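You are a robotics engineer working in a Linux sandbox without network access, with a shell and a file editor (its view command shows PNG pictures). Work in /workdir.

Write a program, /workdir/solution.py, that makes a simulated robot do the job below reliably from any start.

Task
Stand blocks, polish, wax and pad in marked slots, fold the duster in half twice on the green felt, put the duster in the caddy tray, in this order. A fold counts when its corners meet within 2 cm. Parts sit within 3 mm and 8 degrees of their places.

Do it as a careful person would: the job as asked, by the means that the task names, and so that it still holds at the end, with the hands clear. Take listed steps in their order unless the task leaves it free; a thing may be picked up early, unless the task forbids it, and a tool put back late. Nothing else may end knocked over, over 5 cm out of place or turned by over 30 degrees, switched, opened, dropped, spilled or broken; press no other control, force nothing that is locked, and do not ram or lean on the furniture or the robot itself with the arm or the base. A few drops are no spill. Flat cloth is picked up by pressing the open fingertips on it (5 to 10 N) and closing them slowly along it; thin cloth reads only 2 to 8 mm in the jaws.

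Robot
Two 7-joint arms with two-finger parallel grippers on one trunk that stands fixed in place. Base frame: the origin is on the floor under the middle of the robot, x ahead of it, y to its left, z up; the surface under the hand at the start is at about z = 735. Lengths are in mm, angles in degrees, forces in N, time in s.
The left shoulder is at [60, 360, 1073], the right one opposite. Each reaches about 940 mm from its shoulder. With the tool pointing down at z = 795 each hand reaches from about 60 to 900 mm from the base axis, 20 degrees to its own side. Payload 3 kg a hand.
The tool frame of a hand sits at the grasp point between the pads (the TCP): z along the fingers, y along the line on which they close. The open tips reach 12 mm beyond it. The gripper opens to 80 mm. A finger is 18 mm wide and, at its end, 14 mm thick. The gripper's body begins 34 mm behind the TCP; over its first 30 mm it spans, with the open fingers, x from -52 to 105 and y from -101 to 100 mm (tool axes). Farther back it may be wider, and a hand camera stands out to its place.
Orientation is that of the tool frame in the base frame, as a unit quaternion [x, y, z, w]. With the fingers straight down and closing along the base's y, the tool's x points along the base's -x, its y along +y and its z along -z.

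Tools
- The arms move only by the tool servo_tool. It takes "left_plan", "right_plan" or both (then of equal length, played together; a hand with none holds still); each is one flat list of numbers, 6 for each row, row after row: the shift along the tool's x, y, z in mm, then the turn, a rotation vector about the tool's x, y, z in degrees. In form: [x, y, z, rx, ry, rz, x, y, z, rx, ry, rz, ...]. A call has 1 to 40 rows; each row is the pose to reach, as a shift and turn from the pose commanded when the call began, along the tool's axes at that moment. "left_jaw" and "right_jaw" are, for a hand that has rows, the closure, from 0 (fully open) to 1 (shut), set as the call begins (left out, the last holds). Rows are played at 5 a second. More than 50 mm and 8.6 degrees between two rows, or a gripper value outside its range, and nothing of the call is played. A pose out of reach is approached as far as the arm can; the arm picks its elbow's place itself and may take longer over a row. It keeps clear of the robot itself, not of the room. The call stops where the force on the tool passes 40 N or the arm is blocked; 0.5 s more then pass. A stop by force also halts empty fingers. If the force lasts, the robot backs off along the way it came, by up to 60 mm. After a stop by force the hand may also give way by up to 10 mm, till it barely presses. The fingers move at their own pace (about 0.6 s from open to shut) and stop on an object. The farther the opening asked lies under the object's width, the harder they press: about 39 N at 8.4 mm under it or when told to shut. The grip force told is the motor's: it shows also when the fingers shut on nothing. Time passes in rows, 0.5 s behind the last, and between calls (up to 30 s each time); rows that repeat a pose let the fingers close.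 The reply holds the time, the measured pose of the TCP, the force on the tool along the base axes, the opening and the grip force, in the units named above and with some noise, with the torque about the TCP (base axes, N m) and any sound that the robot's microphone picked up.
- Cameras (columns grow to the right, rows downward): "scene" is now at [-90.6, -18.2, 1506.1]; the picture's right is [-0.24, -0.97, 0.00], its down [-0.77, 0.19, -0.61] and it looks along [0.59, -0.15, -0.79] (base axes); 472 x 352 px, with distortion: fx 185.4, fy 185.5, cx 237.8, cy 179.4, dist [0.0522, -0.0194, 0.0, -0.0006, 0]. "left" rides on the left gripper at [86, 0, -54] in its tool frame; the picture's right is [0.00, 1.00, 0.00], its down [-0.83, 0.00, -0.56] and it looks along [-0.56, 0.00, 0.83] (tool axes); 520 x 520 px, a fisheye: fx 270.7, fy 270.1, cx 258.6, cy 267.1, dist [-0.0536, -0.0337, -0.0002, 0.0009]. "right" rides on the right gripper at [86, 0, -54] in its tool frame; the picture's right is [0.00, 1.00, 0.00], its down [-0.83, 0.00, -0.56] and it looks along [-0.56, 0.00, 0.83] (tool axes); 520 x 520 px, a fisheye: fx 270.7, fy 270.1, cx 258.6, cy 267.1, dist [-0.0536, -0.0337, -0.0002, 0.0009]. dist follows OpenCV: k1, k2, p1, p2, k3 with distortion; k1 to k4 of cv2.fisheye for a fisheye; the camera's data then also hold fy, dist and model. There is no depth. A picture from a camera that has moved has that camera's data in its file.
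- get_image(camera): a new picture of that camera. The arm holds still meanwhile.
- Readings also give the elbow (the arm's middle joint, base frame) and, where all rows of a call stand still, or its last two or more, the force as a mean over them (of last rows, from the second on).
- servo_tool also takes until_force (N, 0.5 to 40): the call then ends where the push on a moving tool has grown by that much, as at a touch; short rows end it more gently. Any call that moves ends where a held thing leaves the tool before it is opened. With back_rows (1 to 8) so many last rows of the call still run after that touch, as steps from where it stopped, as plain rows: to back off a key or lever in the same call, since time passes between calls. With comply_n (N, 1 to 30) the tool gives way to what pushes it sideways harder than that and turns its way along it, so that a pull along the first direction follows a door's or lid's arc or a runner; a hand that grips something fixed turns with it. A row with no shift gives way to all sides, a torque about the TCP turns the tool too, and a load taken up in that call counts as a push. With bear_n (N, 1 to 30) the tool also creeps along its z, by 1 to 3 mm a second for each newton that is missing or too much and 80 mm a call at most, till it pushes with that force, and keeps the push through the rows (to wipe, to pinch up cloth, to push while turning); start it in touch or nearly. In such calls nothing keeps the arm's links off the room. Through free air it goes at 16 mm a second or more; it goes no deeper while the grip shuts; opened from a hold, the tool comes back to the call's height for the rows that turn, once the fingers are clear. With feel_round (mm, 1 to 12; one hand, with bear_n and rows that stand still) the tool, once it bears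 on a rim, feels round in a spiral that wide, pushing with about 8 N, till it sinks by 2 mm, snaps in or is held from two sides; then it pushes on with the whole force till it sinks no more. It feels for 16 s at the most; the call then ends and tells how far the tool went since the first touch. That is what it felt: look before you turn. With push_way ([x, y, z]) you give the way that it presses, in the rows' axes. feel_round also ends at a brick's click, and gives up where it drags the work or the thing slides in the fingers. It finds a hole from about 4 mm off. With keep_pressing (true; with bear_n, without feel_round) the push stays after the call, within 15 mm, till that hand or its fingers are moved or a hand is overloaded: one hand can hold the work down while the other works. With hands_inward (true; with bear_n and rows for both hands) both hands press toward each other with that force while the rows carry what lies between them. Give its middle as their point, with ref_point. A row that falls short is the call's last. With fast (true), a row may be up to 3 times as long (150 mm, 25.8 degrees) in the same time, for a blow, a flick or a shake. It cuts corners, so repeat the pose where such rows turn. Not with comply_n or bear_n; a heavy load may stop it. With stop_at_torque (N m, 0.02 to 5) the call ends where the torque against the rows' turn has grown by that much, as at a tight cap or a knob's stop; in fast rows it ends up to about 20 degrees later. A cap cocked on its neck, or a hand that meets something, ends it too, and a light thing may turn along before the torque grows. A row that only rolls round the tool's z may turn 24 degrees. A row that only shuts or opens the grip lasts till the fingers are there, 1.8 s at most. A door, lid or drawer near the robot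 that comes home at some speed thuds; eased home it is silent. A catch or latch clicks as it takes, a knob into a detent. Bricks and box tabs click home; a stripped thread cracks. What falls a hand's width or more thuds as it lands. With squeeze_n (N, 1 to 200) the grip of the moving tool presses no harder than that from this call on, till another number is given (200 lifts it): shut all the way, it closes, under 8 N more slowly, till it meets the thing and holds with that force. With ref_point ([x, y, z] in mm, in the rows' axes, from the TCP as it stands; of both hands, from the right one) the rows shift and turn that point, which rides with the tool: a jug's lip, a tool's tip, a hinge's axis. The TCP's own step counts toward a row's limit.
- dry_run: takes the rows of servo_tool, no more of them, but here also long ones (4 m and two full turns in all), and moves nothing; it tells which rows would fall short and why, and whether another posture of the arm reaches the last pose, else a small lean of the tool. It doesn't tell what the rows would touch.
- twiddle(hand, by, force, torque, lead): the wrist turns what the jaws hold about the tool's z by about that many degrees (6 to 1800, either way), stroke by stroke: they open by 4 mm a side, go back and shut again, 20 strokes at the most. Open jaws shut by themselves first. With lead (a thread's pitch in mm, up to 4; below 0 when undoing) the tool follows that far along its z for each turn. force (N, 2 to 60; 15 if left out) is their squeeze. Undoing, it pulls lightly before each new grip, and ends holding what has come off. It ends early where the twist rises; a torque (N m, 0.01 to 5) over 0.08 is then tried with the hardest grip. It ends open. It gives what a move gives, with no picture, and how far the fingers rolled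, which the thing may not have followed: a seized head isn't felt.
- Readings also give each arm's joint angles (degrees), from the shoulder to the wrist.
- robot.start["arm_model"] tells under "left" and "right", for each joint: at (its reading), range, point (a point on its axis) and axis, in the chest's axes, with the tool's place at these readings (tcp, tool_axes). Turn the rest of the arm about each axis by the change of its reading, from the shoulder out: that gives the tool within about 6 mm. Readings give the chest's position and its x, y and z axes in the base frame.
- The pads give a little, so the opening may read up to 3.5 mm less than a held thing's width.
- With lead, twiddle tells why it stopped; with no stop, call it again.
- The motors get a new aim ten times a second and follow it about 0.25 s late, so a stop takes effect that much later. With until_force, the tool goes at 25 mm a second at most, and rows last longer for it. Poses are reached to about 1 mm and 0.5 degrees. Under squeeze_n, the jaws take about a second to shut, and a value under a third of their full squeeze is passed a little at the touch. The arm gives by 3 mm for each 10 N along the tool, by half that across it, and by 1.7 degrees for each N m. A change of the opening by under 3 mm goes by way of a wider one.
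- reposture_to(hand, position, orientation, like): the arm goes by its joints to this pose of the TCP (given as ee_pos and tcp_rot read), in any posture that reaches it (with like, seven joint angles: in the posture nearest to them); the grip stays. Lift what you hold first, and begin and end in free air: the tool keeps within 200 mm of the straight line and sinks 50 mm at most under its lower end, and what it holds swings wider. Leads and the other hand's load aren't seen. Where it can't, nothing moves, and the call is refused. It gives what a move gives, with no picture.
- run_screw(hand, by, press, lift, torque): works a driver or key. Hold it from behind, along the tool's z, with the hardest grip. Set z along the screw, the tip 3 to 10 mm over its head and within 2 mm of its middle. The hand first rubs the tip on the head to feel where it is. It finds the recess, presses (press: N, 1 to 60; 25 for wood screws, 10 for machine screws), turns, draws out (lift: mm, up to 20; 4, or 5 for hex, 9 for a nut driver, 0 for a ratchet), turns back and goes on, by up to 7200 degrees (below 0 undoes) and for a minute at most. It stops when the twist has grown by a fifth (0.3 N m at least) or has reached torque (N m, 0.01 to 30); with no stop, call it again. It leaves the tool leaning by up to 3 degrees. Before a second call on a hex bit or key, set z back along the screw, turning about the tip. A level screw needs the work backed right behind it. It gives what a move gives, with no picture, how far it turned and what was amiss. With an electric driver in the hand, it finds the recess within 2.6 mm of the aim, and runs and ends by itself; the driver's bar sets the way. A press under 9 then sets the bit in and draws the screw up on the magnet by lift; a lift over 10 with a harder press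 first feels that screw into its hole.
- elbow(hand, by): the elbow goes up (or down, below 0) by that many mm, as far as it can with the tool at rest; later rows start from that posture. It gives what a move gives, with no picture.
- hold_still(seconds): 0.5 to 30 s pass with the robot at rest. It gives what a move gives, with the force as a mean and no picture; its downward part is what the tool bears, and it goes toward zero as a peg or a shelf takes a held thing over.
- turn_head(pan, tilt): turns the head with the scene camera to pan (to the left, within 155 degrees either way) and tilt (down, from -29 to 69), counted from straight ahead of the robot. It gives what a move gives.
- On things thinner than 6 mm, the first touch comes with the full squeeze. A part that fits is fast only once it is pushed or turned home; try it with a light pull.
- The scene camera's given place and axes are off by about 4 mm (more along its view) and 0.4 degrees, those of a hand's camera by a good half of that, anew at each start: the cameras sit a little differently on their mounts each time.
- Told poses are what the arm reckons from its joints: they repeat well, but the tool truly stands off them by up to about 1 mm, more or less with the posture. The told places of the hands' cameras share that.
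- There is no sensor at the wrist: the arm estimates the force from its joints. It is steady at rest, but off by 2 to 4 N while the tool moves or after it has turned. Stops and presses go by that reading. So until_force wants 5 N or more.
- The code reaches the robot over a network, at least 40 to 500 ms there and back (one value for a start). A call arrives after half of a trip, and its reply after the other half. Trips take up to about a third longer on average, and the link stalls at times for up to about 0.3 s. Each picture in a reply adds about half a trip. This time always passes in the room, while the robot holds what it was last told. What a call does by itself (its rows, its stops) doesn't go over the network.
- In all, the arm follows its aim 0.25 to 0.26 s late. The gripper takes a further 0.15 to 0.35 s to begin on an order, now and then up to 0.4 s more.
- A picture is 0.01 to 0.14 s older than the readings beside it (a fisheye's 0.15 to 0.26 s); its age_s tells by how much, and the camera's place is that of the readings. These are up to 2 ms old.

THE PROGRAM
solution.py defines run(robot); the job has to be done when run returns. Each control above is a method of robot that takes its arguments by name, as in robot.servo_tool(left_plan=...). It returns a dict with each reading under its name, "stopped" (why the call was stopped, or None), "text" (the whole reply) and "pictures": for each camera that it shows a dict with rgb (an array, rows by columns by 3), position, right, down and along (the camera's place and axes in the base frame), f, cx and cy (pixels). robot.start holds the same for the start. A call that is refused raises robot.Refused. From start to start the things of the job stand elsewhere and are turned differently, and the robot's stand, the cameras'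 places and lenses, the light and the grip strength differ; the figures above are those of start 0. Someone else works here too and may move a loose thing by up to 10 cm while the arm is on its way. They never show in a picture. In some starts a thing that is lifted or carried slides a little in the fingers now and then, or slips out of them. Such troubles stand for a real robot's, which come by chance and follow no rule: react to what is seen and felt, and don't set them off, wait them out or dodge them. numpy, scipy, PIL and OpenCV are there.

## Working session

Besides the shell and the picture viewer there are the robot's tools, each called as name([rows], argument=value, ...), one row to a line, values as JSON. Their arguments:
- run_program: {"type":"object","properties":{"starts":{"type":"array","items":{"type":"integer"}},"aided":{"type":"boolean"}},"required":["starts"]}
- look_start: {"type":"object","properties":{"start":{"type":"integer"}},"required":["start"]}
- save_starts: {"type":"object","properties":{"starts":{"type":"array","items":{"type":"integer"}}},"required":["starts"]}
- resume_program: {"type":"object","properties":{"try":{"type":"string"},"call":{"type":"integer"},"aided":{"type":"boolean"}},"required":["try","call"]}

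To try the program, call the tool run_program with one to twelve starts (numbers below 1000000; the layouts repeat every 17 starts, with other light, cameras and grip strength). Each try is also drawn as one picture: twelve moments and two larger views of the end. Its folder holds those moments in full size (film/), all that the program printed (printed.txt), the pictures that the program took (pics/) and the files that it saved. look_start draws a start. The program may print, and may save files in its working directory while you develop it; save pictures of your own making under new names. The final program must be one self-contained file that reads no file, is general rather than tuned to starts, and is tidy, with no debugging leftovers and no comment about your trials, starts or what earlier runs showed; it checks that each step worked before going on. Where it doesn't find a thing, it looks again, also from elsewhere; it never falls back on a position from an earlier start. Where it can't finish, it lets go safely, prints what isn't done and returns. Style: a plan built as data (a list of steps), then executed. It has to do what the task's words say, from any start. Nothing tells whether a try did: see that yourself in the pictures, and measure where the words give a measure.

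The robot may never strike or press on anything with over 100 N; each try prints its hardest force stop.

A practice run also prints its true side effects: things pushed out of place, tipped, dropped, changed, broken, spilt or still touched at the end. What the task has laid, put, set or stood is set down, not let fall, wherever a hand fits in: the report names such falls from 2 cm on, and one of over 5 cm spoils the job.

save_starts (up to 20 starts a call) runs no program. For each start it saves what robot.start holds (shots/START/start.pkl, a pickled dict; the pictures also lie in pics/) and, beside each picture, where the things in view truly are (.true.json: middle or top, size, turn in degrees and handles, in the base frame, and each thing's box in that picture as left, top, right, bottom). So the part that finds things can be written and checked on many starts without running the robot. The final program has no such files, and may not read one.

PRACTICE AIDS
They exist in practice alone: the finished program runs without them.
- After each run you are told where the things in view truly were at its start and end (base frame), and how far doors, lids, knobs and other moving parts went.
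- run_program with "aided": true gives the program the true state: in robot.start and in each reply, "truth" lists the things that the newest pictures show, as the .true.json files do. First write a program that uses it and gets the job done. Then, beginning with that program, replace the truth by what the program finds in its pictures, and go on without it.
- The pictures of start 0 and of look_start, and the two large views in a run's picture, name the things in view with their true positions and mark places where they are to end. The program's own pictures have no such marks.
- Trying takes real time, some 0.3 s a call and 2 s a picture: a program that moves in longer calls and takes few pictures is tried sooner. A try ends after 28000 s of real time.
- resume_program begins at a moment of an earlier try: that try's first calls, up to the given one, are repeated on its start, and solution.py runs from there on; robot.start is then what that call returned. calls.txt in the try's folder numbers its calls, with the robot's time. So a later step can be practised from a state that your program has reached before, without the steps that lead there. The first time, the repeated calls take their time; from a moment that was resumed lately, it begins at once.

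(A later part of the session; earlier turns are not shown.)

```bash
cd /workdir && ls dev dev/src && wc -l dev/src/*.py
```

```text
dev:
base0.py
cl.py
crop.py
data.py
dbg.py
e1.py
e2.py
e3.py
ed.py
f1.py
f2.py
f3.py
fs.py
jaws.py
lg.sh
lib.py
mk.sh
mock.py
mock2.py
mont.py
pics.py
sets.py
show.sh
sl.sh
slips.py
sm.py
src
st.py
t1.py
t10.py
t2.py
t3.py
t4.py
t5.py
t6.py
t7.py
t8.py
t9.py
tail.py
top.py
vis.py
x_c.py
x_drop.py
x_e.py
x_e1.py
x_e2_classic.py
x_e3_ridge.py
x_e4_roll.py
x_e5_scoop.py
x_fold.py
x_parts.py
zoom.py

dev/src:
10_base.py
20_view.py
25_parts.py
30_caddy.py
40_arms.py
50_bench.py
55_stand.py
60_outline.py
62_cloth_hands.py
65_duster.py
90_plan.py
   114 dev/src/10_base.py
   236 dev/src/20_view.py
   260 dev/src/25_parts.py
   105 dev/src/30_caddy.py
   220 dev/src/40_arms.py
   286 dev/src/50_bench.py
   320 dev/src/55_stand.py
   181 dev/src/60_outline.py
   124 dev/src/62_cloth_hands.py
   268 dev/src/65_duster.py
    44 dev/src/90_plan.py
  2158 total
```

```bash
cd /workdir && cat dev/src/60_outline.py dev/src/62_cloth_hands.py
```

```text
# ---------------------------------------------------------------- seeing the duster

DUSTER_SIDE = 294.0


def fit_line(points):
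    """A point and the direction, from the first towards the last, of the line that most of the points lie on."""
    weights = np.ones(len(points))
    for scale in (12.0, 6.0, 3.0, 2.0, 2.0):
        middle = np.average(points, 0, weights)
        along = np.linalg.svd((points - middle) * np.sqrt(weights)[:, None], full_matrices=False)[2][0]
        weights = 1 / (1 + ((points - middle) @ across(along) / scale) ** 2) ** 2
    return middle, along * np.sign(along @ (points[-1] - points[0]))


def crossing(first, second):
    (start, along), (other, other_along) = first, second
    return start + along * ((other - start) @ across(other_along)) / (along @ across(other_along) + 1e-9)


@dataclass
class Corner:
    tip: np.ndarray
    inward: np.ndarray
    angle: float
    sharpness: float  # 1 where two straight edges meet in a point

    @property
    def likeness(self):
        """How much it looks like one of the cloth's own corners, from 0 to 1."""
        return self.sharpness * ramp(self.angle, 135, 100) * ramp(self.angle, -10, 80)

    def inside(self, depth):
        return self.tip + self.inward * depth


class Outline:
    """The duster's outline on the table, from pictures taken above it."""
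    CELL = 2.0

    def __init__(self, views, spots, hidden_by=()):
        self.origin = spots[0, 0, :2]
        yellow, warmth = np.full((2, *spots.shape[:2]), np.inf)
        for view in views:
            pixels = view.project(spots)
            unseen = np.where(sample(view.clear_of(hidden_by), pixels) > 0.9, 0.0, np.inf)
            yellow = np.minimum(yellow, sample(view.colour("yellow"), pixels) + unseen)
            warmth = np.minimum(warmth, sample(view.rgb @ np.float32((1, 0, -1)), pixels) + unseen)
        seen = np.isfinite(yellow)
        self.shade = sample(views[-1].tones[..., 0], views[-1].project(spots))
        self.warmth = np.where(seen, warmth, 0.0).astype(np.float32)
        patches, _ = ndimage.label(ndimage.binary_opening(seen & (yellow > 0.5)))
        self.mask = ndimage.binary_fill_holes(patches == 1 + np.bincount(patches.ravel(), minlength=2)[1:].argmax())
        self.points = spots[self.mask][:, :2]
        self.share = len(self.points) * (self.CELL / DUSTER_SIDE) ** 2
        self.is_whole = self.share > 0.1 and (ndimage.binary_dilation(self.mask, iterations=2) & ~seen).sum() < 25

    @cached_property
    def rim(self):
        """Points round the outline, anticlockwise and 2 mm apart, where the colour is halfway to the ground's."""
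        def evened(ring):
            ring = ndimage.gaussian_filter1d(ring, 1.0, axis=0, mode="wrap")
            along = np.r_[0.0, np.cumsum(norm(np.diff(ring, axis=0)))]
            return np.column_stack([np.interp(np.arange(0, along[-1], 2.0), along, values) for values in ring.T])

        contours, _ = cv2.findContours(self.mask.astype(np.uint8), cv2.RETR_EXTERNAL, cv2.CHAIN_APPROX_NONE)
        rim = evened(self.origin + contours[0][:, 0, ::-1] * self.CELL)
        inward = across(unit(np.roll(rim, -3, 0) - np.roll(rim, 3, 0)))
        cuts = self.read(self.warmth, rim[:, None] + np.arange(-5.5, 6.0)[:, None] * inward[:, None])
        ground, cloth = cuts[:, :1], cuts[:, -1:]
        shifts = np.where(cloth[:, 0] > ground[:, 0] + 20, 6.0 - ramp(cuts, ground, cloth + 1e-3).sum(1), 0.0)
        return evened(rim + shifts[:, None] * inward)

    def read(self, plan, points):
        return sample(plan, ((np.asarray(points)[..., :2] - self.origin) / self.CELL)[..., ::-1])

    @cached_property
    def depths(self):
        inside, outside = (ndimage.distance_transform_edt(mask) for mask in (self.mask, ~self.mask))
        return ((inside - outside) * self.CELL).astype(np.float32)

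    def depth(self, points):
        """How far inside the outline the points lie; below 0 outside it."""
        return self.read(self.depths, points)

    @cached_property
    def creases(self):
        """How sharply the shade changes at each spot of the cloth, from 0 to 1."""
        steepness = ndimage.gaussian_gradient_magnitude(self.shade, 0.8) / self.CELL
        return (ramp(steepness, 0.004, 0.03) * (self.depths > 6)).astype(np.float32)

    def corner_at(self, index):
        edges = [fit_line(np.take(self.rim, index + side * np.arange(4, 24), 0, mode="wrap")) for side in (1, -1)]
        (_, ahead), (_, behind) = edges
        angle, point = (heading(behind) - heading(ahead)) % 360, crossing(*edges)
        blunt = norm(point - self.rim[index]) * np.sin(np.radians(angle / 2))
        return Corner(point if blunt < 4.0 else self.rim[index], way(heading(ahead) + angle / 2), angle, ramp(blunt, 11, 3))

    @cached_property
    def corners(self):
        def angles(reach):
            ahead, behind = (np.roll(self.rim, side * reach, 0) - self.rim for side in (-1, 1))
            return np.degrees(np.arctan2((across(ahead) * behind).sum(1), (ahead * behind).sum(1))) % 360

        blunt = (angles(7) + angles(20)) / 2
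        tips = (blunt == ndimage.minimum_filter1d(blunt, 25, mode="wrap")) & (blunt < 148)
        return [self.corner_at(index) for index in np.flatnonzero(tips | (blunt == blunt.min()))]

    def quad(self, facing):
        """The four corners that span the largest area, anticlockwise from the side that looks most towards facing."""
        def area(corners):
            tips = np.array([corner.tip for corner in corners])
            return (across(tips) * np.roll(tips, -1, 0)).sum()

        corners = max(itertools.combinations_with_replacement(self.corners, 4), key=area)
        first = max(range(4), key=lambda i: across(unit(corners[i].tip - corners[i - 3].tip)) @ way(facing))
        return corners[first:] + corners[:first]

    def on_rim(self, point):
        """The point, moved square to the outline till it lies on it."""
        nearest = norm(self.rim - point).argmin()
        middle, along = fit_line(np.take(self.rim, nearest + np.arange(-14, 15), 0, mode="wrap"))
        return middle + along * ((point - middle) @ along)

    def is_straight(self, start, end, within=13.0):
        return abs(self.depth(np.linspace(start, end, 30))).max() < within

    def near_sides(self):
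        """The left and the right corner of each straight side that both arms can get at and may be an edge."""
        shortest = np.interp(self.share, (0.32, 0.35, 0.54, 0.63), (400, 205, 205, 170))
        return [(left, right) for left, right in itertools.permutations(self.corners, 2)
                if shortest < norm(right.tip - left.tip) < 315 and -162 < heading(right.tip - left.tip) < -25
                and self.is_straight(left.tip, right.tip, 28.0)
                and self.depth([(left.tip + right.tip) / 2 + 70 * across(unit(right.tip - left.tip))])[0] > 10]

    def tidier_side(self, left, right):
        """1 if the cloth is tidier about the left of two pinches, -1 if about the right one, 0 if it is tidy at both."""
        along, flaws, tips = unit(right - left), [], []
        for pinch, outward in ((left, -along), (right, along)):
            corner = max(self.corners, key=lambda corner: (corner.tip - pinch) @ (outward - 1.2 * across(along)))
            flank = self.points[(self.points - (left + right) / 2) @ outward > 50]
            flaws.append((corner.tip - pinch) @ outward + 40 * (1 - corner.likeness) + self.read(self.creases, flank).sum() / 10)
            tips.append(corner.tip)
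        return 0 if max(flaws) < 60 and norm(np.subtract(*tips)) > 282 else np.sign(flaws[1] - flaws[0])

    @cached_property
    def near_edge(self):
        return self.quad(180)[:2]

    def rung(self, distance):
        """The points of the left and the right side that lie so far from the corners of the near edge."""
        ends = []
        for corner, onward in zip(self.near_edge, (-1, 1)):
            side = np.roll(self.rim, -norm(self.rim - corner.tip).argmin(), 0)[::onward]
            point = side[(norm(side - corner.tip) > distance).argmax()]
            ends.append(corner.tip + unit(point - corner.tip) * distance)
        return np.array(ends)

    @property
    def is_flat(self):
        """Whether the cloth lies open, but for a narrow hem at its far edge."""
        left, right = self.near_edge
        widths = [norm(np.subtract(*self.rung(distance))) for distance in (20, 80, 145, 190, 232)]
        return (self.share > 0.74 and min(left.likeness, right.likeness) > 0.6 and self.is_straight(left.tip, right.tip)
                and all(abs(width - DUSTER_SIDE) < 14 for width in widths))

    def is_rectangle(self, width, length, filled):
        """Whether the smallest rectangle round it has sides within these ranges and is filled by that share."""
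        if self.share < 0.1:
            return False
        short, long = sorted(cv2.minAreaRect(self.rim.astype(np.float32))[1])
        return (width[0] < short < width[1] and length[0] < long < length[1]
                and self.share * DUSTER_SIDE ** 2 > filled * short * long)

    @property
    def is_halved(self):
        return self.is_rectangle((138, 155), (285, 309), 0.92)

    @property
    def is_quartered(self):
        return self.is_rectangle((138, 160), (138, 161), 0.945)
# ---------------------------------------------------------------- holding cloth

def hand_pair(middle, z, gap, axis=-90.0, pitch=0.0):
    """Both tools back to back on a line that runs from the left one towards axis, their jaws closing across it."""
    return {hand: tool_pose(at(middle[:2] - SIDE[hand] * gap / 2 * way(axis), z), axis + 90 - 90 * SIDE[hand], pitch)
            for hand in HANDS}


class ClothHands:
    """Takes hold of cloth, moves it and lets it go. Tools are given as a pose for each hand that takes part."""
    OPENING = 44.0
    # The stages of a scoop: how far the outer fingertip is past the fold, its height, the opening and the hand's lean.
    SCOOP = ((-4, 3.2, 44, 12), (2, 3.5, 39, 12), (6, 9, 34, 20), (11, 15, 26, 28), (17, 20, 16, 32), (22, 21, 5, 32))

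    def __init__(self, arms, bench):
        self.arms, self.bench = arms, bench

    def holds(self, hand, thickest=16.0):
        return 1.1 < self.arms.opening(hand) < thickest

    def holders(self):
        return [hand for hand in HANDS if self.holds(hand)]

    def span(self):
        """The middle between the hands, how far they are apart and the heading from the left to the right one."""
        left, right = (self.arms.pose(hand).place for hand in HANDS)
        return (left + right) / 2, norm((right - left)[:2]), heading(right - left)

    def hovering(self, tool, gap):
        """The tool's pose with the fingertips that far over the ground."""
        tips = tool(at(grid((-9, 9), (-36, 0, 36)), TIP))
        return tool.shifted((gap + (self.bench.ground(tips) - tips)[..., 2].max()) * UP)

    def has_room(self, hand, tool):
        tool, parts = self.hovering(tool, 4.0), self.bench.others()
        return self.bench.fits(hand, tool, self.OPENING) and hand_clearance(tool, self.OPENING, parts) > 12.0

    def reach(self, tools, gap):
        """Brings open hands over their places, each from its own side, and down to gap. Tells if they got there."""
        arms = self.arms
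        apart = np.subtract(*(tools.get(hand, arms.pose(hand)).place[:2] for hand in HANDS))
        aside = at(unit(apart), 0.0) * max(270.0 - norm(apart), 0.0) / len(tools)
        above = {hand: tool.at_height(TRAVEL_Z) for hand, tool in tools.items()}
        if not arms.travel({hand: tool.shifted(SIDE[hand] * aside) for hand, tool in above.items()}, self.OPENING):
            return False
        arms.follow({hand: line(arms.pose(hand), above[hand]) + line(above[hand], self.hovering(tool, gap + 24), 25.0)
                     + [self.hovering(tool, gap + extra) for extra in (12, 4, 0, 0)]
                     for hand, tool in tools.items()}, squeeze_n=200)
        return all(arms.is_at(hand, self.hovering(tool, gap)) for hand, tool in tools.items())

    def shut(self, hands):
        self.arms.grip(hands, 5.0)
        self.arms.grip(hands, 0.0, 4)
        return all(map(self.holds, hands))

    def pinch(self, tools):
        """Presses the open fingertips on flat cloth and closes them bit by bit. Tells whether all hands hold it."""
        arms = self.arms
        if not self.reach(tools, 5.0):
            return False
        misread = max(-np.dot(arms.readings[f"{hand}_contact_force"], tool.axes[:, 2]) for hand, tool in tools.items())
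        trying = tools
        for press, widths in ((6.0, (36, 29, 22)), (8.0, (36, 29, 22, 15)), (9.0, (36, 29, 22, 15, 8))):
            if trying is not tools:
                arms.move(trying)
                arms.grip(trying, self.OPENING)
            press += float(np.clip(misread, 0.0, 4.0))
            arms.grip(trying, None, 5, bear_n=press)
            for width in widths:
                arms.grip(trying, width, bear_n=press)
            arms.move({hand: arms.pose(hand).shifted(5.0 * UP) for hand in trying})
            self.shut(trying)
            trying = {hand: self.hovering(tools[hand], 8.0) for hand in trying if not self.holds(hand, 5.0)}
            if not trying:
                break
        return all(map(self.holds, tools))

    def scoop(self, hand, fold, yaw):
        """Takes a fold that runs along yaw, the cloth to its left. Tells whether the jaws hold it.

        The outer finger turns the fold up while the hand leans over it, so that the inner one drags no layer.
        """
        def tool(inward, height, opening, lean):
            outer_tip = tool_pose(at(fold + inward * way(yaw + 90), ground + height), yaw)
            return outer_tip @ Pose(np.zeros(3), turn((-lean, 0, 0))) @ Pose(np.array([0, opening / 2, -TIP]), np.eye(3))

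        arms, ground = self.arms, self.bench.ground(fold)[2]
        above = tool(-4, 120, self.OPENING, 12)
        if not (all(self.bench.fits(hand, tool(*stage).shifted(3 * UP), stage[2]) for stage in self.SCOOP)
                and arms.travel({hand: above}, self.OPENING)):
            return False
        arms.move({hand: above.shifted(-100 * UP)}, 25.0, squeeze_n=200)
        for stage in self.SCOOP:
            arms.move({hand: tool(*stage)}, 7.0, stage[2])
        return self.shut([hand])

    def carry(self, tools, step=15.0):
        """Moves hands that hold the cloth. Tells whether they all got there with it."""
        for _ in range(4):
            stopped = self.arms.move(tools, step)
            if not stopped or not all(map(self.holds, tools)):
                break
        return not stopped and all(map(self.holds, tools))

    def tauten(self):
        """Draws the hands apart till the cloth pulls on them, and eases off. Gives how far apart they are then."""
        middle, _, axis = self.span()
        self.arms.move(hand_pair(middle, middle[2], DUSTER_SIDE, axis), 2.5, until_force=5.0)
        gap = self.span()[1] - 5.0
        self.arms.move(hand_pair(middle, middle[2], gap, axis))
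        return gap

    def lay(self, tools_at, drop):
        """Lays cloth that hangs down by drop, drawing it along. tools_at(distance, z) gives the poses that far on."""
        return all(self.carry(tools_at(distance, FELT_Z + height), step)
                   for distance, height, step in ((0, drop + 12, 15), (70, drop - 37, 10), (drop + 35, 19, 12)))

    def release(self, hands, onward=(0.0, 0.0)):
        """Opens the jaws and lifts them out with a stroke onward, which tips over what they held."""
        arms = self.arms
        arms.grip(hands, max(20.0, *map(arms.opening, hands)), 3)
        aside = {hand: arms.pose(hand).shifted(at(onward, 19.0)) for hand in hands}
        arms.follow({hand: line(arms.pose(hand), tool, 8.0) + line(tool, tool.at_height(max(tool.place[2], TRAVEL_Z)), 25.0)
                     for hand, tool in aside.items()})
```

```bash
cd /workdir && cat dev/src/65_duster.py dev/src/90_plan.py; cat dev/x_e.py dev/x_c.py
```

```text
# ---------------------------------------------------------------- folding the duster

class Folder:
    """Spreads the duster on the felt, folds it and puts it away."""
    HALF = DUSTER_SIDE / 2
    CROSSING = (-75.0, 15.0)  # where on the felt the two folds cross

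    def __init__(self, arms, bench):
        self.arms, self.bench, self.hands = arms, bench, ClothHands(arms, bench)
        self.misses = []

    def spot(self, x, y):
        return self.bench.felt((x, y, 0.0))[:2]

    def floor(self, x, y):
        """A spot of the place for spreading: between the arms and far out, since near a shoulder they press roughly."""
        return np.array([min(self.spot(95, 0)[0], 600.0) + x, y])

    def stand_by(self, hand):
        goal = tool_pose((420, 470 * SIDE[hand] - 80, TABLE_Z + 250))
        if not self.arms.is_at(hand, goal):
            self.arms.travel({hand: goal})
            self.arms.ease(hand, goal)

    def outline(self, views):
        bench = self.bench
        spots = bench.ground(bench.felt.place[:2] + grid(np.arange(-300, 400, 2), np.arange(-520, 460, 2)))
        return Outline(views, spots + 2 * UP, bench.clouds().values())

    def look(self, place):
        """The duster's outline, seen from over the place, and from further ones while it isn't seen whole."""
        views = []
        for hand, eye in (("right", place), ("left", self.spot(110, 230)), ("right", self.spot(40, -200))):
            self.stand_by(OTHER[hand])
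            self.arms.ease(hand)
            views.append(self.bench.view_from(hand, Pose(at(eye, FELT_Z), np.eye(3)), (-20, 0, 335), pitch=12.0))
            outline = self.outline(views)
            if outline.is_whole and norm(outline.points.mean(0) - eye) < 200:
                break
        if outline.share < 0.05:
            raise StepFailed("the duster is nowhere to be seen")
        return outline

    def look_past(self, holder):
        """The duster's outline as the free hand sees it."""
        return self.outline([self.bench.view_from(OTHER[holder], self.bench.felt, (-70, 25 - 70 * SIDE[holder], 330))])

    def spread(self):
        """Lays the duster out by the corners of an edge till it lies flat. Where none shows, it is hung out first."""
        passes = drift = 0
        for _ in range(30):
            outline = self.look(self.floor(0, 0))
            if outline.is_flat and not drift:
                return
            tools = self.best_of(self.edge_pinches(outline)) if passes < (5 if outline.share > 0.65 else 2) else {}
            passes = passes + 1 if tools else 0
            if not tools:
                self.hang_out(outline)
            elif self.take(tools):
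                drift = outline.tidier_side(*(tools[hand].place[:2] for hand in HANDS))
                self.lay_by_edge(drift)
        raise StepFailed("the duster would not lie flat")

    def hang_out(self, outline):
        """Hung up by its rim and laid down, the cloth trails a corner. Stretched by that, it trails an edge."""
        tools = self.best_of(self.rim_pinches(outline))
        for hand in tools:
            self.stand_by(OTHER[hand])
        if not self.take(tools):
            return
        trail = self.draw_out()
        for holder in self.hands.holders():
            outline = self.look_past(holder)
            if outline.share > 0.1 and self.take(self.best_of(self.corner_pinches(outline, holder, trail))):
                self.lay_across()
            else:
                self.set_down()

    def edge_pinches(self, outline):
        """Merits and tools for both hands: the ends of a near side."""
        for corners in outline.near_sides():
            side = corners[1].tip - corners[0].tip
            left, right = (self.end_pinch(outline, hand, corner.tip, unit(side)) for hand, corner in zip(HANDS, corners))
            merit = sum(corner.likeness for corner in corners) - abs(norm(side) - DUSTER_SIDE) / 40 - unit(side)[1]
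            if left and right and norm(left["left"].place - right["right"].place) > 135:
                yield merit, left | right

    def end_pinch(self, outline, hand, tip, along):
        """The hand's tool at its end of a side, as far out as it has room and both fingers find cloth."""
        inset = grid(np.arange(28, 102, 4), np.arange(4, 54, 4)).reshape(-1, 2)
        spots = tip + inset @ [along * SIDE[hand], across(along)]
        outer, inner = (outline.depth(spots + side * across(along)) for side in (-27, 27))
        costs = inset[:, 0] + 4 * abs(outer - 5) + 4 * np.maximum(20 - inner, 0) + 20 * self.missed(spots)
        return self.best_of((-cost, {hand: hand_pair(spot, 0.0, 0.0, heading(along))[hand]})
                            for spot, cost in zip(spots, costs) if cost < 150)

    def rim_pinches(self, outline):
        """Merits and tools for one hand: smooth places of the rim."""
        rim = outline.rim
        for point, along in zip(rim[::4], unit(np.roll(rim, -14, 0) - np.roll(rim, 14, 0))[::4]):
            tool = tool_pose(at(point + 19 * across(along), 0.0), wrap(heading(along) + 90, 180))
            patch = tool(at(grid(np.arange(-15, 16, 5), np.arange(-35, 36, 5)), 0.0))
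            merit = (min(outline.depth(patch[3]).min(), 10) / 10 - 4 * outline.read(outline.creases, patch).mean()
                     - point[0] / 150 - self.missed(tool.place[:2]))
            yield from ((merit, {"left": tool}), (merit - 0.5, {"right": tool}))

    def corner_pinches(self, outline, holder, trail):
        """Merits and tools for the free hand: corners that trail, about a side's length from the holder or more."""
        for corner, depth in itertools.product(outline.corners, (40.0, 50.0, 60.0, 70.0)):
            place = corner.inside(depth)
            to_holder = self.arms.pose(holder).place[:2] - place
            tool = tool_pose(at(place, 0.0), heading(to_holder))
            overhang = -min(*outline.depth(tool([(0, -30, 0), (0, 30, 0)])), 0.0)
            cost = 0.4 * abs(norm(to_holder) - 230) + 0.5 * depth + 2.5 * overhang - corner.tip @ trail
            if norm(to_holder) > 165:
                yield corner.likeness - cost / 40 - self.missed(place), {OTHER[holder]: tool}

    def missed(self, places):
        """How often a pinch has missed at about these places."""
        return sum(norm(places - miss) < 9.0 for miss in self.misses)

    def best_of(self, choices):
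        """The tools of the highest merit that have room."""
        return next((tools for _, tools in sorted(choices, key=lambda choice: -choice[0])
                     if all(self.hands.has_room(hand, tool) for hand, tool in tools.items())), {})

    def take(self, tools):
        """Pinches up the cloth. Tells whether that worked; if not, the hands are lifted off."""
        if not tools or self.hands.pinch(tools):
            return bool(tools)
        self.misses += [tool.place[:2] for hand, tool in tools.items() if not self.hands.holds(hand)]
        self.hands.release(list(tools))
        return False

    def hang_up(self):
        middle, gap, axis = self.hands.span()
        return (self.hands.carry(hand_pair(middle, FELT_Z + 150, gap, axis))
                and self.hands.carry(hand_pair(self.floor(-200, 0), FELT_Z + 310, gap), 20.0))

    def lay_out(self, ends, towards, gap, drop, drift=0.0):
        """Lays down the cloth that hangs from both hands, along a heading and drifting left, and drags it to the ends."""
        def tools_at(distance, z):
            course = way(towards) + drift / (drop + 35) * way(towards + 90)
            return hand_pair(ends[0] + (distance - drop - 35) * course, z, gap, towards - 90)

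        hands = self.hands
        if hands.lay(tools_at, drop) and all(hands.carry(hand_pair(end, FELT_Z + 19, gap, towards - 90)) for end in ends[1:]):
            hands.release(HANDS, 30 * way(towards))

    def lay_across(self):
        """Lays down the cloth that the hands hold across it, aslant, so that a trailing edge faces the robot."""
        if self.hang_up():
            self.lay_out([self.floor(40, -50)], -25.0, self.hands.span()[1] + 18.0, 240.0)
        self.set_down()

    def lay_by_edge(self, side):
        """Lays the cloth down taut, drifting to its tidier side, which draws out a flap on the other one.

        If much of the held edge hangs over, the tidier side is also turned towards the robot.
        """
        if self.hang_up():
            gap = self.hands.tauten()
            if gap < 215 and side:
                self.lay_out([self.floor(65, 15 + 85 * side)], 32.0 * side, gap, 270.0, 110.0 * side)
            else:
                self.lay_out([self.floor(75, 85 * side), self.floor(125, 0)], 0.0, gap, 270.0, 195.0 * side)
        self.set_down()

    def draw_out(self):
        """Hangs up the cloth by the hand that holds it and lays it out long. Gives the way that it trails."""
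        arms, hands = self.arms, self.hands
        hand = hands.holders()[0]
        start, towards = (((470.0, self.spot(0, -65)[1]), 90.0) if hand == "left" else (self.spot(-150, 150), -43.0))

        def tools_at(distance, z):
            return {hand: tool_pose(at(start + distance * way(towards), z), towards + 180)}

        lifted = arms.pose(hand).at_height(max(arms.pose(hand).place[2], FELT_Z + 260))
        if not (hands.carry({hand: lifted}, 20.0) and hands.carry(tools_at(0, FELT_Z + 410), 25.0)
                and hands.lay(tools_at, 375.0)):
            hands.release([hand])
        return -way(towards)

    def back_off(self, hand):
        """Takes an empty hand straight away from the other one, then to its own side."""
        _, gap, axis = self.hands.span()
        if gap < 260:
            self.arms.move({hand: self.arms.pose(hand).shifted(at(way(axis), 0.0) * SIDE[hand] * (gap - 260))})
        self.stand_by(hand)

    def set_down(self):
        """Lays the cloth down if a hand holds it, and lets go."""
        for hand in self.hands.holders()[:1]:
            if self.arms.pose(hand).place[2] > FELT_Z + 32:
                self.hands.release([OTHER[hand]])
                self.back_off(OTHER[hand])
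                self.draw_out()
        shut = [hand for hand in HANDS if self.arms.opening(hand) < 17.0]
        if shut:
            self.hands.release(shut)
        self.back_off("left")

    def fold_once(self):
        """Both hands lift the cloth by its middle line and lay it down doubled. The right one keeps hold."""
        hands, outline = self.hands, self.look(self.floor(0, 0))
        if not outline.is_flat:
            raise StepFailed("the duster no longer lies flat")
        left, right = map(outline.on_rim, outline.rung(self.HALF))
        middle, gap, axis = (left + right) / 2, norm(right - left) - 13.0, heading(right - left)

        def tools_at(distance, z):
            return hand_pair(self.spot(*self.CROSSING) + (self.HALF + 35 - distance, 0), z, gap)

        if not (hands.pinch(hand_pair(middle, 0.0, gap - 4.0, axis))
                and hands.carry(hand_pair(middle, FELT_Z + 120, gap, axis))
                and hands.carry(tools_at(0, FELT_Z + 185)) and hands.lay(tools_at, self.HALF)):
            raise StepFailed("the hands did not keep hold of the duster")
        hands.release(["left"], 35 * way(180))
        if not self.look_past("right").is_halved:
            raise StepFailed("the corners of the first fold do not meet")

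    def fold_twice(self):
        """The right hand takes its end of the first fold in an arc to the other end, which rolls its half over."""
        pivot = self.spot(*self.CROSSING)
        length = norm(self.arms.pose("right").place[:2] - pivot)

        def tool(angle):
            height = np.interp(angle, (0, 8, 25, 60, 110, 160, 180), (0, 30, 60, 60, 30, 22, 4))
            radius = np.sqrt(length ** 2 - height ** 2) - 6 * ramp(angle, 0, 30) * ramp(angle, 185, 150)
            return tool_pose(at(pivot + radius * way(angle - 90), FELT_Z + 19 + height), 90 + 0.8 * angle)

        self.stand_by("left")
        if self.arms.follow({"right": [tool(angle) for angle in np.arange(7.5, 181, 7.5)]}):
            raise StepFailed("the hand did not keep hold of the duster")
        self.hands.release(["right"], 35 * way(180))
        if not self.look(self.spot(10, 40)).is_quartered:
            raise StepFailed("the corners of the second fold do not meet")

    def look_into_tray(self):
        self.stand_by("left")
        view = self.bench.view_from("right", self.bench.caddy, (10, 0, 260), pitch=10.0)
        self.bench.track_caddy(view)
        return self.outline([view])

    def put_away(self):
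        """Draws the folded duster into the tray, and again if it is left behind still folded."""
        for _ in range(5):
            outline = self.look_into_tray()
            tray = self.bench.caddy @ Pose(Caddy.TRAY, np.eye(3))
            inside = outline.share > 0.1 and (abs(tray.inverse(at(outline.points, 0.0))[:, :2]) < Caddy.TRAY_SIZE / 2).all()
            outline = outline if inside else self.look(self.spot(10, 40))
            if not outline.is_quartered:
                raise StepFailed("the duster has come unfolded")
            if inside:
                return
            self.draw_into(tray, outline)
        raise StepFailed("the hand did not keep hold of the duster")

    def draw_into(self, tray, outline):
        """Takes the duster by its second fold and draws it, low, over the rim into the tray."""
        first, second = (corner.tip for corner in outline.quad(-90)[:2])
        fold, yaw = outline.on_rim((first + second) / 2), heading(second - first)
        route = [tool_pose(at(fold + 10 * way(yaw - 90), FELT_Z + 48), yaw),
                 *(tray @ tool_pose((0, y, z)) for y, z in ((170, 59), (60, 59), (-10, 44), (-65, 21))
                   if y < tray.inverse(at(fold, 0.0))[1] - 20)]
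        if self.hands.scoop("right", fold, yaw) and all(self.hands.carry({"right": pose}, 14.0) for pose in route):
            self.hands.release(["right"], -20 * tray.axes[:2, 1])
        self.set_down()
# ---------------------------------------------------------------- the plan

@dataclass
class Step:
    name: str
    action: Callable[[], None]  # checks its own result and raises StepFailed where that is amiss
    back: int = 0               # how many steps before it have to be done again after it has failed


def build_plan(bench, stander, folder):
    return [
        Step("find the felt and the caddy", bench.find_furniture),
        Step("stand the sanding blocks in their slots", partial(stander.stand, BLOCKS)),
        *(Step(f"stand the {part.name} in its slot", partial(stander.stand, [part])) for part in (POLISH, WAX, PAD)),
        Step("spread the duster on the felt", folder.spread),
        Step("fold the duster in half", folder.fold_once, back=1),
        Step("fold the duster in half again", folder.fold_twice, back=2),
        Step("put the duster in the tray", folder.put_away, back=3),
    ]


def execute(plan, recover, retries=6):
    """Does the steps in their order, going back after a failure. Gives the steps that are left undone."""
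    index = 0
    while index < len(plan) and retries >= 0:
        step = plan[index]
        try:
            step.action()
            print(f"Done: {step.name}.")
            index += 1
        except StepFailed as failure:
            print(f"Failed to {step.name}: {failure}.")
            recover()
            index, retries = index - step.back, retries - 1
    return plan[index:]


def run(robot):
    arms = Arms(robot)
    bench = Bench(arms)
    folder = Folder(arms, bench)
    for step in execute(build_plan(bench, Stander(arms, bench), folder), folder.set_down):
        print(f"Not done: {step.name}.")
    arms.park(*HANDS)
def straighten(f,h):
    o=f.look(f.spot(10,40)); a,b=(c.tip for c in o.quad(-90)[:2]); fold,yaw=o.on_rim((a+b)/2),heading(b-a)
    if f.hands.scoop('right',fold,yaw):
        f.hands.carry({'right':tool_pose(at(fold+10*way(yaw-90),FELT_Z+48),yaw)},14.)
        f.hands.lay(lambda d,z:{'right':tool_pose(at(f.spot(0,120-d),z),0)},147)
        f.hands.release(['right'],(0,-20))
    f.set_down(); print(f.look(f.spot(10,10)).is_quartered)
def run(robot):
    arms,b,f=setup(robot,(464,-56),[0.206,0.777,-1.511,-0.072,0.09,0.065])
    f.spread(); f.fold_once()
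    try: f.fold_twice()
    except StepFailed as e: print(e)
    straighten(f,160)
# cloth tracing and experiment helpers
def D(): return _S['truth']['duster']
def OC(): return np.array(D()['own_corners'],float)
def dl(tag):
    if 'duster' not in _S['truth']: return _log(tag)
    d=D(); c=OC(); _log(tag,'open',d['lies_open'],'top',d['top_z'],str(c.astype(int).tolist()).replace(' ',''),' '.join('%d%d:%d'%(j,i,norm(c[i]-c[j])) for i in range(4) for j in range(i)))
def F(arms,h): return np.array(arms.readings[h+'_contact_force'])
def jaws(arms,hs=HANDS): return [(arms.opening(h),arms.readings[h+'_grip_force']) for h in hs]
def setup(robot,felt=(514,-106),err=(3.552, 0.589, -1.928, -0.099, 0.0, 0.281)):
    arms=Arms(robot); b=Bench(arms); _S['arms']=arms
    b.felt=Pose(at(felt,FELT_Z),np.eye(3)); b.caddy=Pose(at(np.add(felt,(28,-330)),Caddy.TOP_Z),np.eye(3))
    b.slots=dict(zip([p.name for p in PARTS],Caddy.SLOTS+[h for h,_ in Caddy.HOLES])); b.poses={p:b.seat(p) for p in PARTS}
    arms.mount_error["right"]=np.array(err)
    return arms,b,Folder(arms,b)
_flook=Folder.outline
def overview(self,*a,**k):
    o=_flook(self,*a,**k); dl('look %.2f'%o.share)
    if o.share>.1:
        t=np.array([c.tip for c in o.quad(180)])
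        _log('  ',' '.join('(%d,%d)a%d/%.1f'%(*c.tip,c.angle,c.likeness) for c in o.corners),'sides',norm(t-np.roll(t,-1,0)).round(),[(a.tip.astype(int),b.tip.astype(int)) for a,b in o.near_sides()],'FLAT' if o.is_flat else '')
    return o
Folder.outline=overview
def _t2(cls,name,after):
    f=getattr(cls,name)
    def g(self,*a,**k):
        r=f(self,*a,**k); _log(name,_fmt(r),after(self,*a)); return r
    setattr(cls,name,g)
_t2(ClothHands,'shut',lambda s,t,*a:(jaws(s.arms,t),[s.arms.pose(h).place.round() for h in t]))
_t2(ClothHands,'tauten',lambda s,*a:jaws(s.arms))
_t2(Folder,'hang_up',lambda s,*a:'span %d'%s.hands.span()[1])
_t2(ClothHands,'lay',lambda s,*a:jaws(s.arms))
_t2(Bench,'measure_caddy',lambda s:('ERR',s.felt.place[:2].round().tolist(),s.arms.mount_error['right'].round(3).tolist()))
_print=print
def print(*a,**k):
    if k: return _print(*a,**k)
    _log('>>',*a)
    if not str(a[0]).startswith('Done'): _print(*a)
def _see(f,t):
    if _S.get('see'): f.arms.look(_S['see']); dl(t); _log('    ',jaws(f.arms),[float(f.arms.pose(h).place[2]) for h in HANDS])
_t2(ClothHands,'reach',lambda s,t,*a:[F(s.arms,h) for h in t])
_look0=Folder.look
def _guard(self,*a):
    if self.arms.readings['time']-_S.setdefault('t0',self.arms.readings['time'])>_S.get('limit',800): raise TimeoutError('cloth time limit')
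    return _look0(self,*a)
Folder.look=_guard

def _watch(name):
    f=getattr(Folder,name)
    def g(self,*a,**k):
        _S['see']='right'
        try: return f(self,*a,**k)
        finally: _S['see']=None
    setattr(Folder,name,g)
_watch('put_away')
def _after(name):
    f=getattr(ClothHands,name)
    def g(self,*a,**k):
        r=f(self,*a,**k)
        if _S.get('see'):
            _S['see']='right' if self.arms.pose('right').place[2]<950 else 'left'; _see(self,'after '+name)
        return r
    setattr(ClothHands,name,g)
for _n in ('shut',): _after(_n)
```

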